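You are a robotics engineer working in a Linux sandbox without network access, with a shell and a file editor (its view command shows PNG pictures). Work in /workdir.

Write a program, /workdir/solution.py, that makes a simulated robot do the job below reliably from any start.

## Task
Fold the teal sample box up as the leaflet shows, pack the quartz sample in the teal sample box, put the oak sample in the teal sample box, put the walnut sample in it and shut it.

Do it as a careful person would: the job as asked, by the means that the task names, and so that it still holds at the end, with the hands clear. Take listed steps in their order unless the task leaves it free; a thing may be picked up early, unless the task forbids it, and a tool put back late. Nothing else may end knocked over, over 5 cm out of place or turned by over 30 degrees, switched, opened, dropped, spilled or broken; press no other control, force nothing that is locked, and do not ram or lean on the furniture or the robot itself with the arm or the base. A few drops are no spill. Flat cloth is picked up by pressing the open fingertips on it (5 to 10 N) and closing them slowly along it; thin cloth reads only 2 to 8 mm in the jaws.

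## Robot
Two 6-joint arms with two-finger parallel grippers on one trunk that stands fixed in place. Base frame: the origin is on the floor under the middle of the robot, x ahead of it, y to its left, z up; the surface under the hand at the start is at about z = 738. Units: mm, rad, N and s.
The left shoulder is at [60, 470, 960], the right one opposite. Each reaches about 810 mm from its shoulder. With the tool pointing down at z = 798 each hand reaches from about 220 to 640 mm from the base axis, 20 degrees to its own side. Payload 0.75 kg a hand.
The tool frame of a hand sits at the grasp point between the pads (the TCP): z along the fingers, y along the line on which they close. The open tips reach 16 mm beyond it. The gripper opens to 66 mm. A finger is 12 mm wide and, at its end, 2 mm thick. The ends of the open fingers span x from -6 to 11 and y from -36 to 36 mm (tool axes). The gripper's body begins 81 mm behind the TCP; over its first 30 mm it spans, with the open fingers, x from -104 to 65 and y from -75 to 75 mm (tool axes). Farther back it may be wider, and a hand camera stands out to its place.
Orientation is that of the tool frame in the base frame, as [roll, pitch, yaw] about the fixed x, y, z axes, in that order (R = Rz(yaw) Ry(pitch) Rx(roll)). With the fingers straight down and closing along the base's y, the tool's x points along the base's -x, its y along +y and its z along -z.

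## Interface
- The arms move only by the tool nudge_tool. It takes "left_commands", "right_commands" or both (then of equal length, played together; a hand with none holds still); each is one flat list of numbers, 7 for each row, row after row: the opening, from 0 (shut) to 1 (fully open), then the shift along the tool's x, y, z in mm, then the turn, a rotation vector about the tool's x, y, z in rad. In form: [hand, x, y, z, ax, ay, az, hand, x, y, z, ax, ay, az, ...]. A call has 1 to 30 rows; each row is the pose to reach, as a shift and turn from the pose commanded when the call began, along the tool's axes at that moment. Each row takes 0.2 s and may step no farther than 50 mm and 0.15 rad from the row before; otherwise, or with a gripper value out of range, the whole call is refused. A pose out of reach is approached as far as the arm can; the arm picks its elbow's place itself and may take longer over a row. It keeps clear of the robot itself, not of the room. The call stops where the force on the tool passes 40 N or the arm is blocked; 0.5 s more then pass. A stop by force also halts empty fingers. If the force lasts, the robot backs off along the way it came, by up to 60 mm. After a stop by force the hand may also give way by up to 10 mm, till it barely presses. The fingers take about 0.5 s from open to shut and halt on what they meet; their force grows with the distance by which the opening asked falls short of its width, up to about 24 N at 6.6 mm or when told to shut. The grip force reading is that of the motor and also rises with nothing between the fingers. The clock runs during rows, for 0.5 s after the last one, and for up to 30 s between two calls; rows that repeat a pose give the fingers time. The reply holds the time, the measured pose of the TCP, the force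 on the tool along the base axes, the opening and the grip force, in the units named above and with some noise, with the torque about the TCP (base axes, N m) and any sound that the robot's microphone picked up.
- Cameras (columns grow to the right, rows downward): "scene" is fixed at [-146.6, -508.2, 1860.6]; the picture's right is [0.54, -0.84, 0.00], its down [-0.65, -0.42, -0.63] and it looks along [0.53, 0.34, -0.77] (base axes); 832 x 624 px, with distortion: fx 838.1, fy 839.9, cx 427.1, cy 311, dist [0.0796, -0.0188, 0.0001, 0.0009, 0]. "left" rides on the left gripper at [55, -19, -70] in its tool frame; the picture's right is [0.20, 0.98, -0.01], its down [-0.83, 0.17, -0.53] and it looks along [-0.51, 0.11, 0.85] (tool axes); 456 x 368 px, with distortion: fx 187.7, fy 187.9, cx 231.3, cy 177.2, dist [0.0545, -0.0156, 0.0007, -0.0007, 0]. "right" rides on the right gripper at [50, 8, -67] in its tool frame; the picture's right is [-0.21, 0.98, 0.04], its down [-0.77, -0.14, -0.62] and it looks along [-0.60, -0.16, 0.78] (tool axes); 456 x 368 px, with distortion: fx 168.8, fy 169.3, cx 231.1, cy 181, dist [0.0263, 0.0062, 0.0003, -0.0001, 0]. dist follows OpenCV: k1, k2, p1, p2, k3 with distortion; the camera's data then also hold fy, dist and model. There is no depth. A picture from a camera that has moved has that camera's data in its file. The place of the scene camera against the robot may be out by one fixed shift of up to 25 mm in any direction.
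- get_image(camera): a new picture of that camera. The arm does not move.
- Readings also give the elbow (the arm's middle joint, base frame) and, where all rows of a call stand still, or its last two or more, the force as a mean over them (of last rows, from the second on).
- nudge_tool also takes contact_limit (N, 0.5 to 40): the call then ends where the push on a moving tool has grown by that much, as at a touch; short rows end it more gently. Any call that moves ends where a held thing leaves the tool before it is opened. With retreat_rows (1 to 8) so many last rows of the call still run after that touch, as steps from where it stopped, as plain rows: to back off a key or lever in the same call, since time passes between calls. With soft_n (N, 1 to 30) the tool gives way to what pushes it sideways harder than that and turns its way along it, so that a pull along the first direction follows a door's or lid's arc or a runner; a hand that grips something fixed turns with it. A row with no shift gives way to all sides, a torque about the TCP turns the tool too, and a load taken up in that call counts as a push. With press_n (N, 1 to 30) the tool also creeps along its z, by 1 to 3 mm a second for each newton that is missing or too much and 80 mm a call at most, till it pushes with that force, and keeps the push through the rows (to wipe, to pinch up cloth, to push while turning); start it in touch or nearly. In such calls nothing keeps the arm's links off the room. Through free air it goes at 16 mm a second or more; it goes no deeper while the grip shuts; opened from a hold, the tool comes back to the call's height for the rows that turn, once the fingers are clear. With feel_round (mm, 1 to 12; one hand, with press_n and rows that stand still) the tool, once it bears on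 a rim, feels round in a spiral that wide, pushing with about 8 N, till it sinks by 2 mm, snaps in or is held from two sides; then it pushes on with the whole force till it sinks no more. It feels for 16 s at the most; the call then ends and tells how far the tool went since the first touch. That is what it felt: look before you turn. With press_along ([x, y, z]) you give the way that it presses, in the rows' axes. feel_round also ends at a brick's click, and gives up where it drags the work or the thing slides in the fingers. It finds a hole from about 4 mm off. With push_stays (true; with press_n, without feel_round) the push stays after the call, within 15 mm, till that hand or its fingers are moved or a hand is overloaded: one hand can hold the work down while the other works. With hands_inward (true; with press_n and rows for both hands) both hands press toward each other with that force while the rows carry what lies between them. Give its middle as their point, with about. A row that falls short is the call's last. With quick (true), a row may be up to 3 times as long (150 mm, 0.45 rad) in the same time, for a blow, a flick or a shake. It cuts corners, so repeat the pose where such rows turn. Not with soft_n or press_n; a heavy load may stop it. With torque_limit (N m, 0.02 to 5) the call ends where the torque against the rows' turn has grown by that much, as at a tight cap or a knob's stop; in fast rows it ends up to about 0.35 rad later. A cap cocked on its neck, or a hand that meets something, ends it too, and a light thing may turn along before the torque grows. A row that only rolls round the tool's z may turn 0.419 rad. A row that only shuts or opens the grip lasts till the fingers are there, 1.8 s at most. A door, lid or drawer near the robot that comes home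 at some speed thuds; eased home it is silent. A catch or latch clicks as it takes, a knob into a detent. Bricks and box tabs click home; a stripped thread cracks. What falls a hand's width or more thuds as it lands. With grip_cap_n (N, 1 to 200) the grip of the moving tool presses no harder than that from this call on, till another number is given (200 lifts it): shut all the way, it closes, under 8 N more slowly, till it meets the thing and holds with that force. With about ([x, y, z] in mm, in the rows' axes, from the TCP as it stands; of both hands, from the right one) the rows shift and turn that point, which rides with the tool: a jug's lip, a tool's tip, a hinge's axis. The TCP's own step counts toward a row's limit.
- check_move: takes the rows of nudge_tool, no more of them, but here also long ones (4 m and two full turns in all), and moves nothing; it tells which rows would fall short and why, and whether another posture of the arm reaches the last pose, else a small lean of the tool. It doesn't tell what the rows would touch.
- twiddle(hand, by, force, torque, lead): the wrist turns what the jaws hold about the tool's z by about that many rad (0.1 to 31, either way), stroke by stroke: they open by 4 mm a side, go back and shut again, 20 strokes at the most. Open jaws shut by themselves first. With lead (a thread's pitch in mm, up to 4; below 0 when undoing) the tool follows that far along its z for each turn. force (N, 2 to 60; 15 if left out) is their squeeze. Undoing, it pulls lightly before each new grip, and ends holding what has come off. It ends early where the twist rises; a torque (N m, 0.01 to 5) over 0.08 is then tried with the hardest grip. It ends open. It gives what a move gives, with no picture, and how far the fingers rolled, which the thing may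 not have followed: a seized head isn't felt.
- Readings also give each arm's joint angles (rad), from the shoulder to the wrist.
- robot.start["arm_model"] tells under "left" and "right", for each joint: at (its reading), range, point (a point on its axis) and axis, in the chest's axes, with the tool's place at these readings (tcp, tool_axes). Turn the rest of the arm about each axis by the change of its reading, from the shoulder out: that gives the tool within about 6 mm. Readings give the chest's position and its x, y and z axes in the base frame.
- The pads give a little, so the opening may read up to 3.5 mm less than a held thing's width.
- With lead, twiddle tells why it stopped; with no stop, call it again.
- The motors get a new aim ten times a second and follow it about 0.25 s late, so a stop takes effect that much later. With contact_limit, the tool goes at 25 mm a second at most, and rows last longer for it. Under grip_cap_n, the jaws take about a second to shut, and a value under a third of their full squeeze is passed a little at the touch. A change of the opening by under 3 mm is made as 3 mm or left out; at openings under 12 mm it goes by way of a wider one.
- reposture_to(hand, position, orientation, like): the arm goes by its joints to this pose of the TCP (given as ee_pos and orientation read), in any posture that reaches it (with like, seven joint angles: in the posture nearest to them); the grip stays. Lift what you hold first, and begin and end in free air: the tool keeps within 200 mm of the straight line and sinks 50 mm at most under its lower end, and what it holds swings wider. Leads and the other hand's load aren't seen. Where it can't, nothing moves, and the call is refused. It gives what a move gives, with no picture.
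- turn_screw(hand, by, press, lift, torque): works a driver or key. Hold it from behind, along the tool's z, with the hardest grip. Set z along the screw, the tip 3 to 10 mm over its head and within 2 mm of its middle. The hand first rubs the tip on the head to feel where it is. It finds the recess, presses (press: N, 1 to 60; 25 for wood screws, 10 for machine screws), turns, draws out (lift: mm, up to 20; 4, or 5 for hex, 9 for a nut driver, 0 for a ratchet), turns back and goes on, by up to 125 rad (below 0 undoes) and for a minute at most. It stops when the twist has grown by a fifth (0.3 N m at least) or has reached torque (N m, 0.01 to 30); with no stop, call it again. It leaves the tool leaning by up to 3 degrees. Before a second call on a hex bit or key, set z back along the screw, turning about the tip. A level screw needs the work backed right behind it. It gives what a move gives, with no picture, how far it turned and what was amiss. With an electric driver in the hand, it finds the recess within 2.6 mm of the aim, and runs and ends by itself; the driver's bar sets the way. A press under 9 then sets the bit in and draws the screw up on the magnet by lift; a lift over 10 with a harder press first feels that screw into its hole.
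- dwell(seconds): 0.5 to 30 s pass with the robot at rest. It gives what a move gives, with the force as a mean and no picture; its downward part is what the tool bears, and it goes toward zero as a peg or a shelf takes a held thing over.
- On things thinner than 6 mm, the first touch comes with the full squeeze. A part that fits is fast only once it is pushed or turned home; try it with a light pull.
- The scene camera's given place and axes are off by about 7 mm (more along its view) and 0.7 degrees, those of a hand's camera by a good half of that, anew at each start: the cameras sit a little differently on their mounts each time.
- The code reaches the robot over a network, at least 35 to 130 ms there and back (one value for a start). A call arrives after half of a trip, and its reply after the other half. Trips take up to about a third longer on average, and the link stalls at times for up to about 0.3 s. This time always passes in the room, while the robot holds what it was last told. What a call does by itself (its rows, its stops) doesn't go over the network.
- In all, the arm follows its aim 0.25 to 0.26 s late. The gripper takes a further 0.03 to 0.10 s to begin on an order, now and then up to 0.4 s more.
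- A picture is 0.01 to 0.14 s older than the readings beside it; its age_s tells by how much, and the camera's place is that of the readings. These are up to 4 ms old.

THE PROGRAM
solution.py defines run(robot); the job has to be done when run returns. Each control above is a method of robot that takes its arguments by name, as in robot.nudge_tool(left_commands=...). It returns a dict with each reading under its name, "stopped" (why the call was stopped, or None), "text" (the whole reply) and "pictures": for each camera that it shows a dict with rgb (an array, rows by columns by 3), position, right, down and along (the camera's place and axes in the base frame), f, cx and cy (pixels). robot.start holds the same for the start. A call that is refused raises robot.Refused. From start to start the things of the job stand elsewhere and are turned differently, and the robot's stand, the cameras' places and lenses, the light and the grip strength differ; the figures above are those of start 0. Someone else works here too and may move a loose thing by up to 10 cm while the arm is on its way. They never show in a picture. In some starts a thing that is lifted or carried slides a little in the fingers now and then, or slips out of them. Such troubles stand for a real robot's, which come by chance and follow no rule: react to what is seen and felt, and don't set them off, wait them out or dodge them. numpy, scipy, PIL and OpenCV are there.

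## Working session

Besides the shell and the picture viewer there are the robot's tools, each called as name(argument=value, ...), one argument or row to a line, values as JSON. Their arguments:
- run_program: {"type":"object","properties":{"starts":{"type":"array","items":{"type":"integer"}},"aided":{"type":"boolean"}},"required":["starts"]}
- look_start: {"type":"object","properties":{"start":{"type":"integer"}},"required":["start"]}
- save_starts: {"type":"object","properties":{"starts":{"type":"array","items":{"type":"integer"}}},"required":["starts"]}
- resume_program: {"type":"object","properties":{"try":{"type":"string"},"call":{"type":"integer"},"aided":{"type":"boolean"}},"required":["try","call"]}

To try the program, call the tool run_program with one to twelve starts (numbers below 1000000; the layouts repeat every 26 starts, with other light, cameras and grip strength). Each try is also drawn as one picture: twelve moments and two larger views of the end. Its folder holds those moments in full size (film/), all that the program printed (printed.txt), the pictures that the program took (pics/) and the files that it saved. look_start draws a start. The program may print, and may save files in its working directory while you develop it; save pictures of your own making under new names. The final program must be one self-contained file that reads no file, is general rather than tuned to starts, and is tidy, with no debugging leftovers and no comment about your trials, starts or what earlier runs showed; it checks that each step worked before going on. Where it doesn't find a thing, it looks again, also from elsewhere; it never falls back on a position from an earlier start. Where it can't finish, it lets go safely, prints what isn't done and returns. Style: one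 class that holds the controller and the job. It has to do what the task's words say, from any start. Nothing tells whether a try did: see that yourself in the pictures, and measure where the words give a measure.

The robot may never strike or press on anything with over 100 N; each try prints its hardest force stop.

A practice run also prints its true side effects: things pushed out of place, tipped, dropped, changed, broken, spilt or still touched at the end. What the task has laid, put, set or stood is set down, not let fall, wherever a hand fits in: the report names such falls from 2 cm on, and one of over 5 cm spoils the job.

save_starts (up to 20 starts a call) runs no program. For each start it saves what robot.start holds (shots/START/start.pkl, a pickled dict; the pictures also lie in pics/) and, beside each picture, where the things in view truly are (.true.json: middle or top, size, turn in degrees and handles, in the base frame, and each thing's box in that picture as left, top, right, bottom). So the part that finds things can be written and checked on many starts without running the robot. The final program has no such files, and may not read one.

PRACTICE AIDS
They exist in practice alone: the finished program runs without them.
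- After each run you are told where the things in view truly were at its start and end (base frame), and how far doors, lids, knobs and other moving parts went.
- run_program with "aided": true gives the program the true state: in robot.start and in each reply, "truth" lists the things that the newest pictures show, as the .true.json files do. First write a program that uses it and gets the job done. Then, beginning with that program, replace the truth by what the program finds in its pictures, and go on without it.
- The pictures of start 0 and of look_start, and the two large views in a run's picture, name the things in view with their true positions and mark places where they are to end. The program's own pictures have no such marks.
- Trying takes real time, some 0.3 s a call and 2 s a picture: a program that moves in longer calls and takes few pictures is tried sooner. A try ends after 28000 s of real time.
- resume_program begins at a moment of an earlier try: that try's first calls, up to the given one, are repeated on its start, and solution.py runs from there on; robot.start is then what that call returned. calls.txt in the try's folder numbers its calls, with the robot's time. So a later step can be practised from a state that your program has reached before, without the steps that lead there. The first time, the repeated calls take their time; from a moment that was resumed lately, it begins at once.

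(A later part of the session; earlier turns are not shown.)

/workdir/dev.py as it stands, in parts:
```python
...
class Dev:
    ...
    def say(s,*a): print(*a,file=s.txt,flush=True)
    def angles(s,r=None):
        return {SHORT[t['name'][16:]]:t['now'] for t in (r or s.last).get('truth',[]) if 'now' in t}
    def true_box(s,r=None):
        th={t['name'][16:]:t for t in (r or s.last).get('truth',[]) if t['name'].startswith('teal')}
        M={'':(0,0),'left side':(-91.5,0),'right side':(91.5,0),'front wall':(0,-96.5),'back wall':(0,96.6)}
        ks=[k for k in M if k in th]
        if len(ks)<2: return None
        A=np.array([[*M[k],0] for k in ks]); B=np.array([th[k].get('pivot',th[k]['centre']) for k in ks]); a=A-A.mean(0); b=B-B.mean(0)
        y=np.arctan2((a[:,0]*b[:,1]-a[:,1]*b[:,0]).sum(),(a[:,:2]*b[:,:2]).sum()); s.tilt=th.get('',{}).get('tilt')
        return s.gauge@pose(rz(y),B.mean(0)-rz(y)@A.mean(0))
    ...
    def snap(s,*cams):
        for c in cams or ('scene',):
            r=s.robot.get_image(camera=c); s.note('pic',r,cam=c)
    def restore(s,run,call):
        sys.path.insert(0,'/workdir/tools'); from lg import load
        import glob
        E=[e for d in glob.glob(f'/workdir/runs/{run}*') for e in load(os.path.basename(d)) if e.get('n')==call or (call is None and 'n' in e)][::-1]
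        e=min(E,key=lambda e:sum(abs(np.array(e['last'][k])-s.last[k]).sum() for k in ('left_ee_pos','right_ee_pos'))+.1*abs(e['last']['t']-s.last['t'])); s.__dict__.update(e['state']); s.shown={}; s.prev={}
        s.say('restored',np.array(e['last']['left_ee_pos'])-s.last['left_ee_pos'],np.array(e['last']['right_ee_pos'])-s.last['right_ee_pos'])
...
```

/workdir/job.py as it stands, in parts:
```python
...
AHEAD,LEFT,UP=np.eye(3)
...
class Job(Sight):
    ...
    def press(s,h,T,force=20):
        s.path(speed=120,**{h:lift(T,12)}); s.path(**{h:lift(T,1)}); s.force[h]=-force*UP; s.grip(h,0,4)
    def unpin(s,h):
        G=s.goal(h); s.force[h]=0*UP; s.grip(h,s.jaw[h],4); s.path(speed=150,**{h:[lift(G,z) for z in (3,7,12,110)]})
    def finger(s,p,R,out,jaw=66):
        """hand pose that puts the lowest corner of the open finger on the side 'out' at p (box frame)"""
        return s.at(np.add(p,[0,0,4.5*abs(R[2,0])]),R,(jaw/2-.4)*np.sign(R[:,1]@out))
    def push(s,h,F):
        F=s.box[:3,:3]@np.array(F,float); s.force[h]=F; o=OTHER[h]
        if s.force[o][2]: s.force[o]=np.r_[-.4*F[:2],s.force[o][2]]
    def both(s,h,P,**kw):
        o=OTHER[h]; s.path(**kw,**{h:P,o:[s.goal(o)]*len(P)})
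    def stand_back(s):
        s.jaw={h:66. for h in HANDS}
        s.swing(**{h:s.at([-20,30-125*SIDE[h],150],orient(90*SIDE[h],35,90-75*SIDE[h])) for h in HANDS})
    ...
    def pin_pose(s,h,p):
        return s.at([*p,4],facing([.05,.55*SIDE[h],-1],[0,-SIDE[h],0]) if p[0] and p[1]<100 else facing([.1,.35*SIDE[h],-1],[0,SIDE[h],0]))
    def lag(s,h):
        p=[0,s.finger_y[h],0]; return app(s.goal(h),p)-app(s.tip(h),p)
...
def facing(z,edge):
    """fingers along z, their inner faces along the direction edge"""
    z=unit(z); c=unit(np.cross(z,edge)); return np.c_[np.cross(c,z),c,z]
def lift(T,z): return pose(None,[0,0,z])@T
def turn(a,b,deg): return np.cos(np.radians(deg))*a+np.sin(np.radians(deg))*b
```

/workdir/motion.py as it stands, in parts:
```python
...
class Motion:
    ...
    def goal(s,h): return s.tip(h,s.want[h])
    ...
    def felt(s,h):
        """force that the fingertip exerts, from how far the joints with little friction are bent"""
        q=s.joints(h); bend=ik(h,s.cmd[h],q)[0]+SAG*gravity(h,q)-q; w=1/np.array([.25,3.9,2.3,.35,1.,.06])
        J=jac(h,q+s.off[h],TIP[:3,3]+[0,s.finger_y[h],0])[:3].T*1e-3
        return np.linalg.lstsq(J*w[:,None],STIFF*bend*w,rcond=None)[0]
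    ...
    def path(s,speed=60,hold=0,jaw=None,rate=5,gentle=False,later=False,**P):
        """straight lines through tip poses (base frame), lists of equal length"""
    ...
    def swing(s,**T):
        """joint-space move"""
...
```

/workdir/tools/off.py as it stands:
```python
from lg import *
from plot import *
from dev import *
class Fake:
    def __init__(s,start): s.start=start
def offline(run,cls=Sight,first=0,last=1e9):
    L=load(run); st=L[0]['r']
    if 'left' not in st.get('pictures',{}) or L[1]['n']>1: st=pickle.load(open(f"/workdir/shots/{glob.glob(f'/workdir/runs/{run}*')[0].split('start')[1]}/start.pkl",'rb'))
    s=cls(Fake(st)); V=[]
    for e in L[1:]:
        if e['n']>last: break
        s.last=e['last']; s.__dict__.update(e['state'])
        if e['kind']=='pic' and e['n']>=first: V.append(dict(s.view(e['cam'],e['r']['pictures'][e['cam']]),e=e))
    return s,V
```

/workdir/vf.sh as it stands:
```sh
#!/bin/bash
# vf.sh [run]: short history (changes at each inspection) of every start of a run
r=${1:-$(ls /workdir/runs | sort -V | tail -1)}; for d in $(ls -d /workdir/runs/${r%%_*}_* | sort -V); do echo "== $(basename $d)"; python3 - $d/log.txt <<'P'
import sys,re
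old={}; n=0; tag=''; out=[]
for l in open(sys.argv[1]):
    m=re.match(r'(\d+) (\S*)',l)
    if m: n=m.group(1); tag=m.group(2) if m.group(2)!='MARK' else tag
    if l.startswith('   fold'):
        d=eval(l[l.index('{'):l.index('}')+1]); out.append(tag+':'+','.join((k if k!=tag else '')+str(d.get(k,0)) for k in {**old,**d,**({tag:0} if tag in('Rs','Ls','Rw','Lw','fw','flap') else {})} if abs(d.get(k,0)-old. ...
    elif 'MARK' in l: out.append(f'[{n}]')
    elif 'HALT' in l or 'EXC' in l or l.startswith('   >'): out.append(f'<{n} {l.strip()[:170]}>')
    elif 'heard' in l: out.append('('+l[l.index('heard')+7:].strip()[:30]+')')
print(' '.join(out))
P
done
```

run_program(
  starts=[0,1,3,11],
  aided=true,
)

```text
start 0: the program ran to its end; ended at 868 s after 487 calls; force stops 1, the hardest at 47 N; side effects: none; picture: runs/070_start0/film.png
truly, at the start (base frame, mm): teal sample box middle [460.0, -36.0, 739.0], turned 7.0 degrees; quartz sample middle [502.0, -336.0, 748.0], turned 19.0 degrees; teal sample box inside top [460.0, -34.0, 741.0], turned 7.0 degrees; oak sample middle [687.0, -310.0, 748.0], turned -41.0 degrees; walnut sample middle [656.0, -417.0, 748.0], turned -167.0 degrees; teal sample box left back ear middle [330.0, 72.0, 739.0], turned to 0.0 degrees (shut 90.0, open 0.0); teal sample box back wall middle [446.0, 86.0, 739.0], turned to -0.0 degrees (shut 90.0, open 0.0); teal sample box left side middle [343.0, -49.0, 739.0], turned to 0.0 degrees (shut 90.0, open 0.0); teal sample box left lid wing middle [326.0, 193.0, 739.0], turned to 0.0 degrees (shut 90.0, open 0.0); teal sample box lid middle [433.0, 202.0, 739.0], turned to 0.0 degrees (shut 90.0, open 0.0); teal sample box right back ear middle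 [562.0, 99.0, 739.0], turned to 0.0 degrees (shut 90.0, open 0.0); teal sample box inner wall middle [480.0, -214.0, 739.0], turned to 0.0 degrees (shut 90.0, open 0.0); teal sample box left front ear middle [357.0, -171.0, 739.0], turned to -0.0 degrees (shut 90.0, open 0.0); teal sample box wall top middle [477.0, -186.0, 739.0], turned to -0.0 degrees (shut 90.0, open 0.0); teal sample box right side middle [576.0, -22.0, 739.0], turned to 0.0 degrees (shut 90.0, open 0.0); teal sample box front wall middle [474.0, -157.0, 739.0], turned to -0.0 degrees (shut 90.0, open 0.0)
truly, at the end (base frame, mm): teal sample box middle [421.0, 1.0, 739.0], turned -2.0 degrees; quartz sample middle [502.0, -336.0, 748.0], turned 19.0 degrees; teal sample box inside top [421.0, 3.0, 741.0], turned -2.0 degrees; oak sample middle [687.0, -310.0, 748.0], turned -41.0 degrees; walnut sample middle [656.0, -417.0, 748.0], turned -167.0 degrees; teal sample box left front ear middle [355.0, -88.0, 765.0], turned to 92.6 degrees (shut 90.0, open 0.0); teal sample box inner wall middle [414.0, -173.0, 762.0], turned to 19.2 degrees (shut 90.0, open 0.0); teal sample box right front ear middle [480.0, -94.0, 766.0], turned to 89.9 degrees (shut 90.0, open 0.0); teal sample box front wall middle [416.0, -121.0, 743.0], turned to 8.2 degrees (shut 90.0, open 0.0); teal sample box wall top middle [415.0, -149.0, 748.0], turned to 5.3 degrees (shut 90.0, open 0.0); teal sample box back wall middle [426.0, 123.0, 739.0], turned to 0.0 degrees (shut 90.0, open 0.0); teal sample box left back ear middle [315.0, 120.0, 765.0], turned to -42.2 degrees (shut 90.0, open 0.0); teal sample box lid middle [431.0, 240.0, 739.0], turned to -0.0 degrees (shut 90.0, open 0.0); teal sample box left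 side middle [330.0, 5.0, 765.0], turned to 90.5 degrees (shut 90.0, open 0.0); teal sample box right back ear middle [531.0, 116.0, 765.0], turned to -27.1 degrees (shut 90.0, open 0.0); teal sample box left lid wing middle [324.0, 248.0, 739.0], turned to 0.1 degrees (shut 90.0, open 0.0)
truly, parts that move: teal sample box left back ear turns from 90 (shut) to 0 (open) degrees: 0 at the start, -78.9 to 0.1 on the way, -42.2 at the end; teal sample box back wall turns from 90 (shut) to 0 (open) degrees: -0 at the start, -0 to 0.3 on the way, 0 at the end; teal sample box left side turns from 90 (shut) to 0 (open) degrees: 0 at the start, 0 to 161.6 on the way, 90.5 at the end; teal sample box left lid wing turns from 90 (shut) to 0 (open) degrees: 0 at the start, 0 to 0.1 on the way, 0.1 at the end; teal sample box lid turns from 90 (shut) to 0 (open) degrees: 0 at the start, -0.1 to 0 on the way, -0 at the end; teal sample box right back ear turns from 90 (shut) to 0 (open) degrees: 0 at the start, -48.8 to 0 on the way, -27.1 at the end; teal sample box inner wall turns from 90 (shut) to 0 (open) degrees: 0 at the start, 0 to 34.9 on the way, 19.2 at the end; teal sample box left front ear turns from 90 (shut) to 0 (open) degrees: -0 at the start, -78.9 to 169.1 on the way, 92.6 at the end

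start 1: the program ran to its end; ended at 657 s after 385 calls; force stops 2, the hardest at 42 N; side effects: none; picture: runs/070_start1/film.png
truly, at the start (base frame, mm): teal sample box middle [433.0, 4.0, 744.0], turned 10.0 degrees; quartz sample middle [353.0, -285.0, 752.0], turned 177.0 degrees; teal sample box inside top [433.0, 6.0, 745.0], turned 10.0 degrees; oak sample middle [490.0, -388.0, 752.0], turned 115.0 degrees; walnut sample middle [369.0, -420.0, 752.0], turned -111.0 degrees; teal sample box left side middle [317.0, -16.0, 744.0], turned to 0.0 degrees (shut 90.0, open 0.0); teal sample box left back ear middle [296.0, 104.0, 744.0], turned to 0.0 degrees (shut 90.0, open 0.0); teal sample box back wall middle [412.0, 125.0, 744.0], turned to -0.0 degrees (shut 90.0, open 0.0); teal sample box left front ear middle [339.0, -137.0, 744.0], turned to -0.0 degrees (shut 90.0, open 0.0); teal sample box front wall middle [454.0, -116.0, 744.0], turned to -0.0 degrees (shut 90.0, open 0.0); teal sample box right side middle [548.0, 25.0, 744.0], turned to 0.0 degrees (shut 90.0, open 0.0); teal sample box wall top middle [459.0, -145.0, 744.0], turned to -0.0 degrees (shut 90.0, open 0.0); teal sample box right back ear middle [527.0, 144.0, 744.0], turned to 0.0 degrees (shut 90.0, open 0.0); teal sample box left lid wing middle [285.0, 225.0, 744.0], turned to 0.0 degrees (shut 90.0, open 0.0); teal sample box lid middle [391.0, 240.0, 744.0], turned to 0.0 degrees (shut 90.0, open 0.0); teal sample box inner wall middle [464.0, -173.0, 744.0], turned to 0.0 degrees (shut 90.0, open 0.0)
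truly, at the end (base frame, mm): teal sample box middle [391.0, 1.0, 744.0], turned -4.0 degrees; quartz sample middle [353.0, -285.0, 752.0], turned 177.0 degrees; teal sample box inside top [391.0, 3.0, 745.0], turned -4.0 degrees; oak sample middle [490.0, -388.0, 752.0], turned 115.0 degrees; walnut sample middle [369.0, -420.0, 752.0], turned -111.0 degrees; teal sample box left front ear middle [322.0, -87.0, 770.0], turned to 92.2 degrees (shut 90.0, open 0.0); teal sample box right front ear middle [447.0, -97.0, 770.0], turned to 89.2 degrees (shut 90.0, open 0.0); teal sample box inner wall middle [379.0, -174.0, 764.0], turned to 19.4 degrees (shut 90.0, open 0.0); teal sample box front wall middle [382.0, -121.0, 747.0], turned to 6.7 degrees (shut 90.0, open 0.0); teal sample box wall top middle [381.0, -149.0, 751.0], turned to 3.9 degrees (shut 90.0, open 0.0); teal sample box back wall middle [399.0, 123.0, 744.0], turned to -0.0 degrees (shut 90.0, open 0.0); teal sample box lid middle [407.0, 240.0, 744.0], turned to 0.0 degrees (shut 90.0, open 0.0); teal sample box left back ear middle [289.0, 123.0, 769.0], turned to -39.8 degrees (shut 90.0, open 0.0); teal sample box right back ear middle [505.0, 111.0, 769.0], turned to -31.4 degrees (shut 90.0, open 0.0); teal sample box left side middle [299.0, 7.0, 770.0], turned to 89.5 degrees (shut 90.0, open 0.0); teal sample box right side middle [482.0, -5.0, 770.0], turned to 89.4 degrees (shut 90.0, open 0.0)
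truly, parts that move: teal sample box left side turns from 90 (shut) to 0 (open) degrees: 0 at the start, 0 to 161 on the way, 89.5 at the end; teal sample box left back ear turns from 90 (shut) to 0 (open) degrees: 0 at the start, -78.2 to 0 on the way, -39.8 at the end; teal sample box back wall turns from 90 (shut) to 0 (open) degrees: -0 at the start, -0 to 0.2 on the way, -0 at the end; teal sample box left front ear turns from 90 (shut) to 0 (open) degrees: -0 at the start, -78.3 to 168.3 on the way, 92.2 at the end; teal sample box front wall turns from 90 (shut) to 0 (open) degrees: -0 at the start, -0 to 23.1 on the way, 6.7 at the end; teal sample box right side turns from 90 (shut) to 0 (open) degrees: 0 at the start, 0 to 156.8 on the way, 89.4 at the end; teal sample box wall top turns from 90 (shut) to 0 (open) degrees: -0 at the start, -0 to 12.3 on the way, 3.9 at the end; teal sample box right back ear turns from 90 (shut) to 0 (open) degrees: 0 at the start, -64.9 to 0 on the way, -31.4 at the end

start 3: the program ran to its end; ended at 782 s after 459 calls; force stops 1, the hardest at 40 N; side effects: none; picture: runs/070_start3/film.png
truly, at the start (base frame, mm): teal sample box middle [519.0, -188.0, 743.0], turned -6.0 degrees; quartz sample middle [475.0, -613.0, 751.0], turned -165.0 degrees; teal sample box inside top [520.0, -186.0, 744.0], turned -6.0 degrees; oak sample middle [483.0, -448.0, 751.0], turned -161.0 degrees; walnut sample middle [234.0, -670.0, 751.0], turned 19.0 degrees; teal sample box left back ear middle [415.0, -55.0, 743.0], turned to 0.0 degrees (shut 90.0, open 0.0); teal sample box left side middle [403.0, -176.0, 743.0], turned to 0.0 degrees (shut 90.0, open 0.0); teal sample box left lid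 wing middle [437.0, 64.0, 743.0], turned to 0.0 degrees (shut 90.0, open 0.0); teal sample box back wall middle [532.0, -66.0, 743.0], turned to -0.0 degrees (shut 90.0, open 0.0); teal sample box left front ear middle [391.0, -298.0, 743.0], turned to -0.0 degrees (shut 90.0, open 0.0); teal sample box lid middle [543.0, 50.0, 743.0], turned to 0.0 degrees (shut 90.0, open 0.0); teal sample box inner wall middle [502.0, -367.0, 743.0], turned to 0.0 degrees (shut 90.0, open 0.0); teal sample box wall top middle [505.0, -338.0, 743.0], turned to -0.0 degrees (shut 90.0, open 0.0); teal sample box front wall middle [507.0, -310.0, 743.0], turned to -0.0 degrees (shut 90.0, open 0.0); teal sample box lid flap middle [554.0, 162.0, 743.0], turned to 0.0 degrees (shut 90.0, open 0.0); teal sample box right back ear middle [648.0, -78.0, 743.0], turned to 0.0 degrees (shut 90.0, open 0.0)
truly, at the end (base frame, mm): teal sample box middle [424.0, 9.0, 743.0], turned -2.0 degrees; quartz sample middle [475.0, -613.0, 751.0], turned -165.0 degrees; teal sample box inside top [424.0, 11.0, 744.0], turned -2.0 degrees; oak sample middle [483.0, -448.0, 751.0], turned -161.0 degrees; walnut sample middle [234.0, -670.0, 751.0], turned 19.0 degrees; teal sample box left front ear middle [358.0, -81.0, 768.0], turned to 90.8 degrees (shut 90.0, open 0.0); teal sample box inner wall middle [417.0, -167.0, 763.0], turned to 5.3 degrees (shut 90.0, open 0.0); teal sample box right front ear middle [483.0, -87.0, 769.0], turned to 88.9 degrees (shut 90.0, open 0.0); teal sample box front wall middle [419.0, -113.0, 746.0], turned to 8.4 degrees (shut 90.0, open 0.0); teal sample box wall top middle [418.0, -141.0, 751.0], turned to 12.1 degrees (shut 90.0, open 0.0); teal sample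 box back wall middle [429.0, 131.0, 743.0], turned to 0.0 degrees (shut 90.0, open 0.0); teal sample box left back ear middle [319.0, 129.0, 768.0], turned to -39.3 degrees (shut 90.0, open 0.0); teal sample box lid middle [434.0, 248.0, 743.0], turned to -0.0 degrees (shut 90.0, open 0.0); teal sample box left side middle [332.0, 13.0, 768.0], turned to 89.7 degrees (shut 90.0, open 0.0); teal sample box right back ear middle [534.0, 123.0, 768.0], turned to -28.9 degrees (shut 90.0, open 0.0); teal sample box left lid wing middle [327.0, 256.0, 743.0], turned to 0.1 degrees (shut 90.0, open 0.0)
truly, parts that move: teal sample box left back ear turns from 90 (shut) to 0 (open) degrees: 0 at the start, -77.5 to 0.1 on the way, -39.3 at the end; teal sample box left side turns from 90 (shut) to 0 (open) degrees: 0 at the start, -0.3 to 160.8 on the way, 89.7 at the end; teal sample box left lid wing turns from 90 (shut) to 0 (open) degrees: 0 at the start, 0 to 0.1 on the way, 0.1 at the end; teal sample box back wall turns from 90 (shut) to 0 (open) degrees: -0 at the start, -0.1 to 0.1 on the way, 0 at the end; teal sample box left front ear turns from 90 (shut) to 0 (open) degrees: -0 at the start, -77.5 to 166.6 on the way, 90.8 at the end; teal sample box lid turns from 90 (shut) to 0 (open) degrees: 0 at the start, -0.2 to 0.1 on the way, -0 at the end; teal sample box inner wall turns from 90 (shut) to 0 (open) degrees: 0 at the start, 0 to 13.1 on the way, 5.3 at the end; teal sample box wall top turns from 90 (shut) to 0 (open) degrees: -0 at the start, -0 to 26.6 on the way, 12.1 at the end

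start 11: the program ran to its end; ended at 765 s after 441 calls; force stops 0; side effects: none; picture: runs/070_start11/film.png
truly, at the start (base frame, mm): teal sample box middle [417.0, -75.0, 739.0], turned 7.0 degrees; quartz sample middle [493.0, -327.0, 748.0], turned 35.0 degrees; teal sample box inside top [417.0, -74.0, 741.0], turned 7.0 degrees; oak sample middle [401.0, -486.0, 748.0], turned -1.0 degrees; walnut sample middle [338.0, -379.0, 748.0], turned 46.0 degrees; teal sample box left side middle [301.0, -90.0, 739.0], turned to 0.0 degrees (shut 90.0, open 0.0); teal sample box left back ear middle [286.0, 31.0, 739.0], turned to 0.0 degrees (shut 90.0, open 0.0); teal sample box back wall middle [402.0, 46.0, 739.0], turned to -0.0 degrees (shut 90.0, open 0.0); teal sample box left front ear middle [316.0, -211.0, 739.0], turned to -0.0 degrees (shut 90.0, open 0.0); teal sample box left lid wing middle [281.0, 152.0, 739.0], turned to 0.0 degrees (shut 90.0, open 0.0); teal sample box lid middle [388.0, 162.0, 739.0], turned to 0.0 degrees (shut 90.0, open 0.0); teal sample box front wall middle [432.0, -197.0, 739.0], turned to -0.0 degrees (shut 90.0, open 0.0); teal sample box wall top middle [436.0, -225.0, 739.0], turned to -0.0 degrees (shut 90.0, open 0.0); teal sample box right side middle [533.0, -61.0, 739.0], turned to 0.0 degrees (shut 90.0, open 0.0); teal sample box right back ear middle [518.0, 60.0, 739.0], turned to 0.0 degrees (shut 90.0, open 0.0); teal sample box inner wall middle [439.0, -254.0, 739.0], turned to 0.0 degrees (shut 90.0, open 0.0)
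truly, at the end (base frame, mm): teal sample box middle [420.0, -1.0, 740.0], turned -2.0 degrees; quartz sample middle [493.0, -327.0, 748.0], turned 35.0 degrees; teal sample box inside top [420.0, 1.0, 741.0], turned -2.0 degrees; oak sample middle [401.0, -486.0, 748.0], turned -1.0 degrees; walnut sample middle [338.0, -379.0, 748.0], turned 46.0 degrees; teal sample box left front ear middle [355.0, -92.0, 765.0], turned to 90.1 degrees (shut 90.0, open 0.0); teal sample box inner wall middle [414.0, -176.0, 761.0], turned to 11.4 degrees (shut 90.0, open 0.0); teal sample box right front ear middle [480.0, -96.0, 766.0], turned to 88.7 degrees (shut 90.0, open 0.0); teal sample box front wall middle [416.0, -123.0, 743.0], turned to 8.1 degrees (shut 90.0, open 0.0); teal sample box wall top middle [415.0, -151.0, 748.0], turned to 9.9 degrees (shut 90.0, open 0.0); teal sample box back wall middle [424.0, 122.0, 740.0], turned to 0.0 degrees (shut 90.0, open 0.0); teal sample box left back ear middle [314.0, 118.0, 765.0], turned to -39.8 degrees (shut 90.0, open 0.0); teal sample box lid middle [428.0, 239.0, 739.0], turned to -0.0 degrees (shut 90.0, open 0.0); teal sample box left side middle [328.0, 2.0, 765.0], turned to 89.4 degrees (shut 90.0, open 0.0); teal sample box right back ear middle [530.0, 114.0, 765.0], turned to -28.7 degrees (shut 90.0, open 0.0); teal sample box left lid wing middle [321.0, 245.0, 740.0], turned to 0.1 degrees (shut 90.0, open 0.0)
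truly, parts that move: teal sample box left side turns from 90 (shut) to 0 (open) degrees: 0 at the start, 0 to 161 on the way, 89.4 at the end; teal sample box left back ear turns from 90 (shut) to 0 (open) degrees: 0 at the start, -78.2 to 0 on the way, -39.8 at the end; teal sample box back wall turns from 90 (shut) to 0 (open) degrees: -0 at the start, -0 to 0.2 on the way, 0 at the end; teal sample box left front ear turns from 90 (shut) to 0 (open) degrees: -0 at the start, -78.3 to 164.6 on the way, 90.1 at the end; teal sample box left lid wing turns from 90 (shut) to 0 (open) degrees: 0 at the start, 0 to 0.1 on the way, 0.1 at the end; teal sample box lid turns from 90 (shut) to 0 (open) degrees: 0 at the start, -0.2 to 0 on the way, -0 at the end; teal sample box front wall turns from 90 (shut) to 0 (open) degrees: -0 at the start, -0 to 25.4 on the way, 8.1 at the end; teal sample box wall top turns from 90 (shut) to 0 (open) degrees: -0 at the start, -0 to 22.2 on the way, 9.9 at the end
```

```bash
cd /workdir && ./vf.sh
```

```text
== 070_start0
[48] <56 HALT stopped in row 11 (left hand): the force on the tool passed its limit at 47 N (the readings are from after the stop) (hand on the other arm); the commanded pose is n> Rs:0 bring: <86 HALT stopped in row 9 (right hand): the arm was blocked (hand on something outside); the commanded pose is now the measured one> Rs:0 bring: Rs:6 <136 HALT stopped in row 7 (right hand): the arm was blocked (hand on something outside); the commanded pose is now the measured one> Rs:8 bring: Rs:83,Rfe-12,Rbe-12 Rs:88,Rfe-27,Rbe-27 <221 HALT stopped in row 8 (right hand): the arm was blocked (hand on something outside); the commanded pose is now the measured one> Ls:0 Ls:83,Lfe-20,Lbe-20 Ls:94,Lfe-42,Lbe-42 [281] Rfe:90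 Lfe:Ls91,85 Lfe:93 [320] bring: fw:wt3,iw18,0 fw:6 fw:8 fw:8 fw:8 fw:8 fw:8 fw:8 fw:8 fw:8 <9999 9999 EXC Halt('fw does not fold') [('run', 7), ('fold_box', 166), ('crease', 162)]>
== 070_start1
[58] Rs:82,Rfe-19,Rbe-19 Rs:90,Rfe-30,Rbe-32 <119 HALT stopped in row 6 (right hand): the arm was blocked (hand on something outside); the commanded pose is now the measured one> Ls:Rs84,0 <135 HALT stopped in row 9 (right hand): the arm was blocked (hand on something outside); the commanded pose is now the measured one> Ls:Rs81,5 bring: Ls:39 Ls:89,Lfe-40,Lbe-40 [199] Rfe:Rs90,89 Lfe:86 Lfe:92 [238] fw:iw18,0 fw:5,wt3 fw:7 fw:7 <306 HALT stopped in row 3 (right hand): the force on the tool passed its limit at 41 N (the readings are from after the stop); the commanded pose is now the measured one> fw:7 fw:7 fw:7 fw:7 fw:7 <378 HALT stopped in row 3 (right hand): the force on the tool passed its limit at 42 N (the readings are from after the stop); the commanded pose is now the measured one> fw:7 <9999 9999 EXC Halt('fw does not fold') [('run', 7), ('fold_box', 166), ('crease', 162)]>
== 070_start3
[64] <72 HALT stopped in row 7 (right hand): the arm was blocked (hand on something outside); the commanded pose is now the measured one> Rs:0 bring: <104 HALT stopped in row 7 (left hand): the force on the tool passed its limit at 40 N (the readings are from after the stop); the commanded pose is now the measured one> Rs:0 bring: Rs:83,Rfe-21,Rbe-21 Rs:90,Rfe-29,Rbe-31 <188 HALT stopped in row 7 (right hand): the arm was blocked (hand on something outside); the commanded pose is now the measured one> Ls:Rs86,0 <204 HALT stopped in row 8 (right hand): the arm was blocked (hand on something outside); the commanded pose is now the measured one> Ls:Rs81,4 bring: Ls:40 Ls:90,Lfe-39,Lbe-39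 [267] Rfe:Rs89,89 Lfe:84 Lfe:91 [306] fw:wt10,iw3,0 fw:7 fw:8 fw:8 fw:8 fw:8 fw:8 fw:8 fw:9 fw:8 <9999 9999 EXC Halt('fw does not fold') [('run', 7), ('fold_box', 166), ('crease', 162)]>
== 070_start11
[48] <56 HALT stopped in row 9 (right hand): the arm was blocked (hand on something outside); the commanded pose is now the measured one> Rs:0 <72 HALT stopped in row 8 (right hand): the arm was blocked (hand on something outside); the commanded pose is now the measured one> Rs:0 bring: Rs:82,Rfe-12,Rbe-12 Rs:89,Rfe-27,Rbe-29 <157 HALT stopped in row 6 (right hand): the arm was blocked (hand on something outside); the commanded pose is now the measured one> Ls:Rs85,0 bring: <187 HALT stopped in row 6 (right hand): the arm was blocked (hand on something outside); the commanded pose is now the measured one> Ls:Rs80,0 bring: Ls:31 Ls:89,Lfe-40,Lbe-40 [249] Rfe:Rs89,89 Lfe:84 Lfe:90 [288] fw:wt7,iw9,0 fw:6 fw:8 fw:8 fw:8 fw:8 fw:8 fw:8 fw:8 fw:8 <9999 9999 EXC Halt('fw does not fold') [('run', 7), ('fold_box', 166), ('crease', 162)]>
```

```bash
cd /workdir
cat tools/full.py tools/pk.py; python3 tools/full.py 070_start11 48 58 | cut -c1-330
```

```text
from off import *
# full.py run a b : full log lines of calls a..b
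run=sys.argv[1]; a,b=map(int,sys.argv[2:4]); L=load(run); s,_=offline(run,Job,first=1e9,last=0); shown={}; prev={}
for e in L[1:]:
    if e['kind']!='move' or not a<=e['n']<=b: continue
    s.last=e['last']; s.__dict__.update(e['state']); out=f"{e['n']}"; I=inv(s.box)
    for h in HANDS:
        p=(I@s.tip(h))[:3,3]; g=(I@s.goal(h))[:3,3]; key=np.r_[p,g,s.last[h+'_gripper_width']]
        if h in prev and abs(key-prev[h]).max()<1: continue
        prev[h]=key; out+=' %s(%.0f %.0f %.0f|%.0f %.0f %.0f|w%.0f/%.0f g%.0f F%.0f %.0f %.0f)'%(h[0].upper(),*p,*(p-g),s.last[h+'_gripper_width'],s.jaw[h],s.last[h+'_grip_force'],*s.felt(h))
    for n,v in Dev.angles(s).items():
        if abs(v-shown.setdefault(n,v))>1.5: out+=f' {n}={v:.0f}'; shown[n]=v
    print(out.replace('-0 ','0 ').replace('-0|','0|'),e['last']['stopped'] or '')
from off import *
# pk.py run name: corner position / felt force / angle at the calls of each poke
run,name=sys.argv[1:3]; h=POKES[name][0]; L=load(run); s,_=offline(run,Job,first=1e9,last=0); M=[e for e in L[1:] if e['kind']=='move' and e['state']['tag']==name]; cnt=0
for i,e in enumerate(M):
    F=e['state']['pushing'][h]
    if i and np.linalg.norm(F)>4.5 and np.linalg.norm(M[i-1]['state']['pushing'][h])==0:
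        out=str(e['n'])
        for f in M[i-1:i+4]:
            s.last=f['last']; s.__dict__.update(f['state']); T=inv(s.box)@s.tip(h); B=Dev.true_box(s); D=inv(s.box)@B if B is not None else np.eye(4)
            out+=' |%.1f %.0f %.1f F%.0f,%.0f,%.0f a%s b%.0f,%.1f'%(*app(T,[-4.5*np.sign(T[2,0]),s.finger_y[h],0]),*s.felt(h),''.join('%.0f'%t['now'] for t in s.last.get('truth',[]) if 'now' in t and SHORT[t['name'][16:]]==name),D[0,3],np.degrees(D[1,0]))
        print(out); cnt+=1
        if cnt>=int((sys.argv+[3])[3]): break
49 L(-45 -48 84|0 0 0|w0/0 g18 F6 -10 -8) R(120 -59 82|1 1 1|w66/66 g0 F-2 -2 2) 
50 L(-45 -46 13|0 2 -3|w0/0 g18 F6 -10 -8) 
51 L(-45 -46 4|0 2 -1|w0/0 g18 F6 -11 -9) 
52 
53 R(121 -50 18|6 -3 4|w66/66 g0 F-1 1 -7) 
54 R(119 -50 18|4 -2 4|w66/66 g0 F-10 3 -8) 
55 R(119 -50 18|3 -2 -1|w66/66 g0 F-11 1 -0) 
56 L(-45 -47 4|0 1 -1|w0/0 g18 F0 -1 -3) R(116 -49 29|8 0 -17|w66/66 g0 F0 0 -2) stopped in row 9 (right hand): the arm was blocked (hand on something outside); the commanded pose is now the measured one
57 L(-45 -47 140|0 0 0|w25/25 g0 F-6 10 9) R(116 -49 29|0 0 0|w66/66 g0 F0 0 -1) 
58 R(118 -50 141|1 -1 1|w66/66 g0 F1 1 1) 
```

```bash
cd /workdir && cat > solution.py <<'E'
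import sys; sys.path.insert(0,'/workdir')
from dev import *
@guarded
def run(s):
    s.restore('070_start1',58); s.quiet=True; s.snap('scene')
    name,h,o='Ls','right','left'; out=-AHEAD; c=np.array([-91.5,10,0]); length=51; way=lambda a:turn(out,UP,a)
    hand=lambda lean,yaw:facing([np.tan(np.radians(lean)),.21,-1],-LEFT-yaw*out)
    at=lambda R,a,r,z:s.finger(c+(length+r)*way(a)+z*UP,R,out)
    R=hand(13,.45); s.finger_y[h]=32.6*np.sign(R[:,1]@out); s.jaw={h:66.,o:0.}; P=s.pin_pose(o,(55,18)); s.swing(**{o:lift(P,80),h:at(R,0,8,70)}); s.press(o,P,26); s.snap('scene')
    def rep(): return ' %.1f/%.1f'%(s.angles().get(name,-9),s.felt(h)[0])
    for lean,yaw,P0,sink,lean2 in [(13,.45,11,0,13),(13,.45,11,25,13),(13,.45,5,25,13),(13,.45,11,0,30),(13,.45,11,25,30),(13,.45,5,25,30),(7,0,11,0,30),(7,0,5,25,30),(7,0,11,25,30),(30,.45,5,25,30),(30,.45,11,25,30),(13,.45,11,0,45)]:
        R=hand(lean,yaw); log=f'   > {lean} {yaw} P{P0} D{sink} {lean2}:'
        try:
            s.path(speed=120,later=True,**{h:at(R,0,7,12)}); s.path(speed=25,**{h:[at(R,0,6,1),at(R,0,4,-3),at(R,0,-1,-3)]})
            s.push(h,-P0*out); s.both(h,[at(R,0,-1,-3)],hold=2); z=-3-s.lag(h)[2]; log+=' x%.1f z%.1f'%(-s.lag(h)[0],z)
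            if sink:
                s.push(h,-P0*out-sink*UP); s.both(h,[at(R,0,-1,-3)],hold=6); log+=' x%.1f z%.1f'%(-s.lag(h)[0],-3-s.lag(h)[2])
                s.push(h,-11*out-sink*UP); s.both(h,[at(R,0,-1,-3)],hold=2,later=True); s.push(h,-11*out-2*UP); s.both(h,[at(R,0,-1,-3)],hold=6); log+=' x%.1f z%.1f'%(-s.lag(h)[0],-3-s.lag(h)[2])
            log+=rep()
            s.push(h,-11*out+1.5*UP); s.both(h,[at(R,0,-1,z+1)],speed=max(z+4,1)/2.4,gentle=True,rate=.13); log+=rep()
            s.push(h,-11*out+3.5*UP); s.both(h,[at(R,7,-1,z)],speed=9,rate=.1); log+=rep()
            R=hand(lean2,yaw); s.both(h,[at(R,7,-1,z)],speed=20); log+=' |'+rep()
            for P in (8,6,4.5,3,2,1,0):
                if s.angles().get(name,9)<2.5: break
                s.push(h,-P*out+3.5*UP); s.both(h,[at(R,7,-1,z)],hold=1); log+=rep()
            s.push(h,0*UP); s.both(h,[at(R,5,r,z) for r in (3,10,20)])
        except Halt as e: log+=str(e)[:60]; s.push(h,0*UP); s.path(**{h:lift(s.goal(h),20)})
        s.say(log+rep())
E
```

```text
(no output)
```

resume_program(
  try="070_start1",
  call=58,
  aided=true,
)

```text
start 1: the program ran to its end; ended at 294 s after 125 calls; force stops 1, the hardest at 42 N; side effects: sample box is still touched; picture: runs/071_start1/film.png
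truly, at the start (base frame, mm): teal sample box middle [433.0, 4.0, 744.0], turned 10.0 degrees; quartz sample middle [353.0, -285.0, 752.0], turned 177.0 degrees; teal sample box inside top [433.0, 6.0, 745.0], turned 10.0 degrees; oak sample middle [490.0, -388.0, 752.0], turned 115.0 degrees; walnut sample middle [369.0, -420.0, 752.0], turned -111.0 degrees; teal sample box left side middle [317.0, -16.0, 744.0], turned to 0.0 degrees (shut 90.0, open 0.0); teal sample box left back ear middle [296.0, 104.0, 744.0], turned to 0.0 degrees (shut 90.0, open 0.0); teal sample box back wall middle [412.0, 125.0, 744.0], turned to -0.0 degrees (shut 90.0, open 0.0); teal sample box left front ear middle [339.0, -137.0, 744.0], turned to -0.0 degrees (shut 90.0, open 0.0); teal sample box front wall middle [454.0, -116.0, 744.0], turned to -0.0 degrees (shut 90.0, open 0.0); teal sample box right side middle [548.0, 25.0, 744.0], turned to 0.0 degrees (shut 90.0, open 0.0); teal sample box wall top middle [459.0, -145.0, 744.0], turned to -0.0 degrees (shut 90.0, open 0.0); teal sample box right back ear middle [527.0, 144.0, 744.0], turned to 0.0 degrees (shut 90.0, open 0.0); teal sample box left lid wing middle [285.0, 225.0, 744.0], turned to 0.0 degrees (shut 90.0, open 0.0); teal sample box lid middle [391.0, 240.0, 744.0], turned to 0.0 degrees (shut 90.0, open 0.0); teal sample box inner wall middle [464.0, -173.0, 744.0], turned to 0.0 degrees (shut 90.0, open 0.0)
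truly, at the end (base frame, mm): teal sample box middle [429.0, -9.0, 744.0], turned 2.0 degrees; quartz sample middle [353.0, -285.0, 752.0], turned 177.0 degrees; teal sample box inside top [429.0, -7.0, 745.0], turned 2.0 degrees; oak sample middle [490.0, -388.0, 752.0], turned 115.0 degrees; walnut sample middle [369.0, -420.0, 752.0], turned -111.0 degrees; teal sample box left side middle [311.0, -12.0, 744.0], turned to -0.0 degrees (shut 90.0, open 0.0); teal sample box right side middle [546.0, -5.0, 744.0], turned to 0.1 degrees (shut 90.0, open 0.0); teal sample box left back ear middle [308.0, 110.0, 744.0], turned to 0.1 degrees (shut 90.0, open 0.0); teal sample box back wall middle [425.0, 114.0, 744.0], turned to 0.0 degrees (shut 90.0, open 0.0); teal sample box right back ear middle [542.0, 116.0, 744.0], turned to 0.0 degrees (shut 90.0, open 0.0); teal sample box front wall middle [432.0, -131.0, 744.0], turned to 0.1 degrees (shut 90.0, open 0.0); teal sample box left front ear middle [315.0, -134.0, 744.0], turned to 0.0 degrees (shut 90.0, open 0.0); teal sample box right front ear middle [549.0, -128.0, 744.0], turned to 0.1 degrees (shut 90.0, open 0.0); teal sample box wall top middle [433.0, -160.0, 744.0], turned to 0.1 degrees (shut 90.0, open 0.0); teal sample box inner wall middle [434.0, -188.0, 744.0], turned to -0.0 degrees (shut 90.0, open 0.0); teal sample box left lid wing middle [314.0, 231.0, 744.0], turned to 0.1 degrees (shut 90.0, open 0.0)
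truly, parts that move: teal sample box left side turns from 90 (shut) to 0 (open) degrees: 0 at the start, 0 to 10.8 on the way, -0 at the end; teal sample box left back ear turns from 90 (shut) to 0 (open) degrees: 0 at the start, 0 to 0.1 on the way, 0.1 at the end; teal sample box back wall turns from 90 (shut) to 0 (open) degrees: -0 at the start, -0 to -0 on the way, 0 at the end; teal sample box left front ear turns from 90 (shut) to 0 (open) degrees: -0 at the start, -0 to -0 on the way, 0 at the end; teal sample box front wall turns from 90 (shut) to 0 (open) degrees: -0 at the start, -0 to 0.1 on the way, 0.1 at the end; teal sample box right side turns from 90 (shut) to 0 (open) degrees: 0 at the start, 0 to 0.1 on the way, 0.1 at the end; teal sample box wall top turns from 90 (shut) to 0 (open) degrees: -0 at the start, -0 to 0.1 on the way, 0.1 at the end; teal sample box right back ear turns from 90 (shut) to 0 (open) degrees: 0 at the start, 0 to 0 on the way, 0 at the end
```

```bash
cd /workdir && cat runs/071*/log.txt | cut -c1-260
```

```text
restored [ 0.1 -0.2  0. ] [ 0.1  0.2 -0.1]
   > 13 0.45 P11 D0 13: x-0.9 z0.8 -0.0/14.5 0.8/10.4 9.6/10.5 | 9.9/10.8 10.0/8.0 10.0/6.0 10.0/3.9 9.7/2.4 -0.0/-1.7 -0.0/-1.7
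   > 13 0.45 P11 D25 13: x-0.1 z0.8 x0.1 z0.8 x-0.1 z0.6 0.0/14.0 2.2/11.0 9.4/10.2 | 9.5/10.4 9.5/5.6 9.6/3.2 -0.0/0.0 -0.0/-1.7
   > 13 0.45 P5 D25 13: x-3.5 z0.6 x-3.3 z0.6 x-3.5 z0.4 -0.0/16.8 1.9/9.9 7.4/9.8 | 7.4/10.1 7.4/6.7 7.4/5.1 7.4/2.5 7.4/1.6 0.3/0.5 0.3/-1.1
   > 13 0.45 P11 D0 30: x0.4 z0.7 0.2/14.1 0.7/10.4 7.0/10.4 | 9.0/8.1 9.9/5.8 10.1/5.3 10.1/3.9 -0.0/-1.0 -0.0/0.0
   > 13 0.45 P11 D25 30: x0.7 z0.7 x1.1 z0.7 x0.9 z0.5 0.0/13.8 2.4/10.6 7.8/10.0 | 8.1/9.8 8.5/7.1 8.6/4.2 8.5/2.4 0.1/-0.2 0.1/0.5
125  L(57 19 4.8|2 1 0|w0 F0 -1 -2) R(-120 26 10.0|-7 3 3|w66 F0 0 -3) !stopped in row 4 (right hand): the force on the tool passed its limit at 42 N (the readings are from after the stop); the commanded pose is now the measured one
   > 13 0.45 P5 D25 30: x-6.9 z0.7 x-6.6 z0.7stopped in row 4 (right hand): the force on the tool passed  0.1/0.1
   > 7 0 P11 D0 30: x4.0 z0.4 0.1/11.3 1.6/10.1 8.5/9.2 | 8.7/7.0 9.8/6.1 9.8/4.2 9.8/2.2 -0.0/0.6 -0.0/-0.9
   > 7 0 P5 D25 30: x-0.1 z-0.0 x0.1 z0.1 x0.0 z-0.1 -0.0/13.9 2.1/9.4 8.0/8.6 | 8.8/6.9 9.0/4.9 9.2/3.4 9.2/2.1 0.2/-0.2 0.2/-0.9
   > 7 0 P11 D25 30: x6.0 z0.4 x6.2 z0.4 x6.1 z0.3 0.1/10.9 3.7/7.8 10.5/7.3 | 10.6/6.2 10.8/4.5 10.8/3.1 -0.0/-0.3 -0.0/-0.3
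   > 30 0.45 P5 D25 30: x4.1 z1.6 x3.6 z1.0 x4.2 z1.2 0.1/6.4 3.5/7.4 8.2/7.0 | 8.4/7.1 0.1/-1.2 0.1/-0.2
   > 30 0.45 P11 D25 30: x4.3 z0.8 x4.3 z1.1 x4.5 z1.2 0.1/6.0 3.1/7.4 0.1/4.3 | 0.1/-0.5 0.1/-1.0
   > 13 0.45 P11 D0 45: x6.8 z0.6 -0.0/8.9 2.5/8.0 8.2/8.6 | 10.5/9.0 -0.0/-0.4 -0.0/-0.5
```

```bash
cd /workdir
cat > solution.py <<'E'
import sys; sys.path.insert(0,'/workdir')
from dev import *
@guarded
def run(s):
  s.restore('070_start1',58); s.quiet=True; s.snap('scene')
  for name,out,c,pin,V in (('Ls',-AHEAD,[-91.5,10,0],(55,18),[(13,.21,.45),(6,.21,0),(6,.21,.2),(6,.05,0),(6,.6,0),(6,.6,.2),(13,.6,0),(17,.8,.45),(20,.21,0)]),('Rs',AHEAD,[91.5,-60,0],(-45,-48),[(17,.82,.45),(7,.55,0),(7,.55,.2),(12,.7,0),(7,.55,0)])):
    h,o='right','left'; c=np.array(c); length=51; way=lambda a:turn(out,UP,a)
    hand=lambda lean,roll,yaw:facing(-out*np.tan(np.radians(lean))+[0,roll,-1],-LEFT-yaw*out)
    at=lambda R,a,r,z:s.finger(c+(length+r)*way(a)+z*UP,R,out)
    R=hand(*V[0]); s.finger_y[h]=32.6*np.sign(R[:,1]@out); s.jaw={h:66.,o:0.}; P=s.pin_pose(o,pin); s.swing(**{o:lift(P,80),h:at(R,0,8,70)}); s.press(o,P,26); s.snap('scene')
    def rep(): return ' %.1f/%.1f'%(s.angles().get(name,-9),-s.felt(h)@out)
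    for v in V:
        R=hand(*v); log=f'   > {v} yz{abs(R[2,1]):.2f}:'; s.box=s.true_box()
        try:
            s.path(speed=120,later=True,**{h:at(R,0,7,12)}); s.path(speed=25,**{h:[at(R,0,6,1),at(R,0,4,-3),at(R,0,-1,-3)]})
            s.push(h,-11*out); s.both(h,[at(R,0,-1,-3)],hold=2); z=-3-s.lag(h)[2]; log+=' x%.1f z%.1f yz%.2f'%(s.lag(h)@out,z,abs(s.tip(h)[2,1]))
            log+=rep()
            s.push(h,-11*out+1.5*UP); s.both(h,[at(R,0,-1,z+1)],speed=max(z+4,1)/2.4,gentle=True,rate=.13); log+=rep()
            s.push(h,-11*out+3.5*UP); s.both(h,[at(R,8,-1,z)],speed=9,rate=.1); log+=rep()+' |'
            for P in (8,6,4.5,3,2,1,0):
                if s.angles().get(name,9)<2.5: break
                s.push(h,-P*out+3.5*UP); s.both(h,[at(R,8,-1,z)],hold=1); log+=rep()
            s.push(h,0*UP); s.both(h,[at(R,5,r,z) for r in (3,10,20)])
        except Halt as e: log+=str(e)[:60]; s.push(h,0*UP); s.path(**{h:lift(s.goal(h),20)})
        s.say(log+rep())
    s.path(speed=120,**{h:lift(s.goal(h),70)}); s.finger_y[h]=0.; s.unpin(o); s.stand_back()
E
```

```text
(no output)
```

resume_program(
  try="070_start1",
  call=58,
  aided=true,
)

```text
start 1: the program ran to its end; ended at 326 s after 157 calls; force stops 0; side effects: none; picture: runs/072_start1/film.png
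truly, at the start (base frame, mm): teal sample box middle [433.0, 4.0, 744.0], turned 10.0 degrees; quartz sample middle [353.0, -285.0, 752.0], turned 177.0 degrees; teal sample box inside top [433.0, 6.0, 745.0], turned 10.0 degrees; oak sample middle [490.0, -388.0, 752.0], turned 115.0 degrees; walnut sample middle [369.0, -420.0, 752.0], turned -111.0 degrees; teal sample box left side middle [317.0, -16.0, 744.0], turned to 0.0 degrees (shut 90.0, open 0.0); teal sample box left back ear middle [296.0, 104.0, 744.0], turned to 0.0 degrees (shut 90.0, open 0.0); teal sample box back wall middle [412.0, 125.0, 744.0], turned to -0.0 degrees (shut 90.0, open 0.0); teal sample box left front ear middle [339.0, -137.0, 744.0], turned to -0.0 degrees (shut 90.0, open 0.0); teal sample box front wall middle [454.0, -116.0, 744.0], turned to -0.0 degrees (shut 90.0, open 0.0); teal sample box right side middle [548.0, 25.0, 744.0], turned to 0.0 degrees (shut 90.0, open 0.0); teal sample box wall top middle [459.0, -145.0, 744.0], turned to -0.0 degrees (shut 90.0, open 0.0); teal sample box right back ear middle [527.0, 144.0, 744.0], turned to 0.0 degrees (shut 90.0, open 0.0); teal sample box left lid wing middle [285.0, 225.0, 744.0], turned to 0.0 degrees (shut 90.0, open 0.0); teal sample box lid middle [391.0, 240.0, 744.0], turned to 0.0 degrees (shut 90.0, open 0.0); teal sample box inner wall middle [464.0, -173.0, 744.0], turned to 0.0 degrees (shut 90.0, open 0.0)
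truly, at the end (base frame, mm): teal sample box middle [426.0, -9.0, 744.0], turned 0.0 degrees; quartz sample middle [353.0, -285.0, 752.0], turned 177.0 degrees; teal sample box inside top [426.0, -8.0, 745.0], turned 0.0 degrees; oak sample middle [490.0, -388.0, 752.0], turned 115.0 degrees; walnut sample middle [369.0, -420.0, 752.0], turned -111.0 degrees; teal sample box front wall middle [426.0, -132.0, 744.0], turned to 0.0 degrees (shut 90.0, open 0.0); teal sample box wall top middle [426.0, -161.0, 744.0], turned to 0.1 degrees (shut 90.0, open 0.0); teal sample box back wall middle [425.0, 113.0, 744.0], turned to 0.0 degrees (shut 90.0, open 0.0); teal sample box inner wall middle [426.0, -189.0, 744.0], turned to -0.0 degrees (shut 90.0, open 0.0); teal sample box lid middle [425.0, 230.0, 744.0], turned to -0.0 degrees (shut 90.0, open 0.0); teal sample box left front ear middle [309.0, -132.0, 744.0], turned to 0.0 degrees (shut 90.0, open 0.0); teal sample box left back ear middle [308.0, 112.0, 744.0], turned to 0.0 degrees (shut 90.0, open 0.0); teal sample box left lid wing middle [318.0, 233.0, 744.0], turned to 0.1 degrees (shut 90.0, open 0.0); teal sample box right front ear middle [543.0, -131.0, 744.0], turned to 0.0 degrees (shut 90.0, open 0.0); teal sample box left side middle [308.0, -10.0, 744.0], turned to 0.1 degrees (shut 90.0, open 0.0); teal sample box right back ear middle [542.0, 113.0, 744.0], turned to 0.0 degrees (shut 90.0, open 0.0)
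truly, parts that move: teal sample box left side turns from 90 (shut) to 0 (open) degrees: 0 at the start, 0 to 11.1 on the way, 0.1 at the end; teal sample box left back ear turns from 90 (shut) to 0 (open) degrees: 0 at the start, 0 to 0 on the way, 0 at the end; teal sample box back wall turns from 90 (shut) to 0 (open) degrees: -0 at the start, -0 to -0 on the way, 0 at the end; teal sample box left front ear turns from 90 (shut) to 0 (open) degrees: -0 at the start, -0 to -0 on the way, 0 at the end; teal sample box front wall turns from 90 (shut) to 0 (open) degrees: -0 at the start, -0 to -0 on the way, 0 at the end; teal sample box right side turns from 90 (shut) to 0 (open) degrees: 0 at the start, 0 to 10.2 on the way, 1.3 at the end; teal sample box wall top turns from 90 (shut) to 0 (open) degrees: -0 at the start, -0 to 0.1 on the way, 0.1 at the end; teal sample box right back ear turns from 90 (shut) to 0 (open) degrees: 0 at the start, 0 to 0 on the way, 0 at the end
```

```bash
cd /workdir && cat runs/072*/log.txt | cut -c1-260
```

```text
restored [ 0.1 -0.2  0. ] [ 0.1  0.2 -0.1]
   > (13, 0.21, 0.45) yz0.28: x-1.6 z0.8 yz0.29 0.0/13.6 1.1/10.1 9.8/10.0 | 9.8/7.8 9.8/5.5 9.8/3.6 9.6/2.6 -0.0/-0.5 -0.0/0.0
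   > (6, 0.21, 0) yz0.10: x1.1 z0.3 yz0.11 -0.0/13.5 2.0/11.1 9.3/11.4 | 9.4/7.3 9.4/4.8 9.4/2.8 9.0/2.2 0.1/-1.3 0.1/-1.0
   > (6, 0.21, 0.2) yz0.14: x-0.4 z0.1 yz0.14 0.0/13.8 1.9/11.1 7.4/12.1 | 7.7/9.3 7.7/6.1 7.6/4.0 7.3/3.9 7.3/2.2 7.0/0.9 0.5/-1.2 0.5/-0.6
   > (6, 0.05, 0) yz0.10: x0.4 z-0.0 yz0.10 0.5/13.8 2.2/10.9 9.6/11.8 | 9.7/8.5 11.1/6.9 11.1/4.7 11.1/3.5 11.1/2.5 0.1/0.1 0.1/-0.6
   > (6, 0.6, 0) yz0.10: x0.4 z0.4 yz0.11 0.1/13.7 3.4/8.2 7.8/5.0 | 8.5/4.1 8.6/3.0 8.6/1.4 8.5/0.8 0.3/-2.0 0.3/-3.0
   > (6, 0.6, 0.2) yz0.22: x-0.9 z0.7 yz0.21 0.3/14.2 2.0/8.0 9.0/5.3 | 9.1/3.0 9.1/1.2 0.1/-0.1 0.1/-1.6
   > (13, 0.6, 0) yz0.22: x-0.0 z1.0 yz0.22 0.1/16.9 2.4/8.0 8.1/7.7 | 8.6/6.5 8.9/4.0 9.0/0.4 0.0/-1.5 0.0/-3.3
   > (17, 0.8, 0.45) yz0.52: x-2.4 z1.6 yz0.52 0.0/17.8 1.8/6.1 8.2/4.4 | 8.3/4.5 8.4/4.2 8.5/-0.4 0.1/-7.5 0.1/-4.7
   > (20, 0.21, 0) yz0.34: x1.2 z0.9 yz0.35 -0.0/14.9 2.2/9.1 9.4/8.5 | 9.4/5.5 0.2/-1.6 0.2/-1.1
   > (17, 0.82, 0.45) yz0.52: x-4.6 z1.6 yz0.44 0.0/9.4 -0.0/12.8 2.7/20.5 | 7.0/11.1 7.5/7.4 7.0/6.5 5.3/7.4 7.3/3.2 0.2/-1.6 -0.0/-3.2
   > (7, 0.55, 0) yz0.12: x-3.1 z0.3 yz0.10 -0.0/9.7 1.1/12.2 6.3/14.5 | 9.3/4.6 8.7/4.2 0.1/0.1 0.1/-3.8
   > (7, 0.55, 0.2) yz0.22: x-2.1 z0.3 yz0.19 -0.0/9.2 2.2/13.3 7.1/14.0 | 10.2/4.5 10.1/1.8 -0.0/-1.8 -0.0/-3.5
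   > (12, 0.7, 0) yz0.21: x-5.6 z0.5 yz0.15 -0.0/12.0 0.1/11.8 5.1/15.1 | 8.2/4.0 8.0/2.4 7.2/2.7 7.1/1.2 0.3/2.4 0.3/-2.7
   > (7, 0.55, 0) yz0.12: x-1.7 z0.1 yz0.11 0.3/-0.4 0.2/11.5 5.2/14.7 | 4.9/11.6 4.9/9.1 4.9/7.6 5.4/5.4 3.2/9.5 3.4/8.3 1.3/0.5 1.3/-7.3
```

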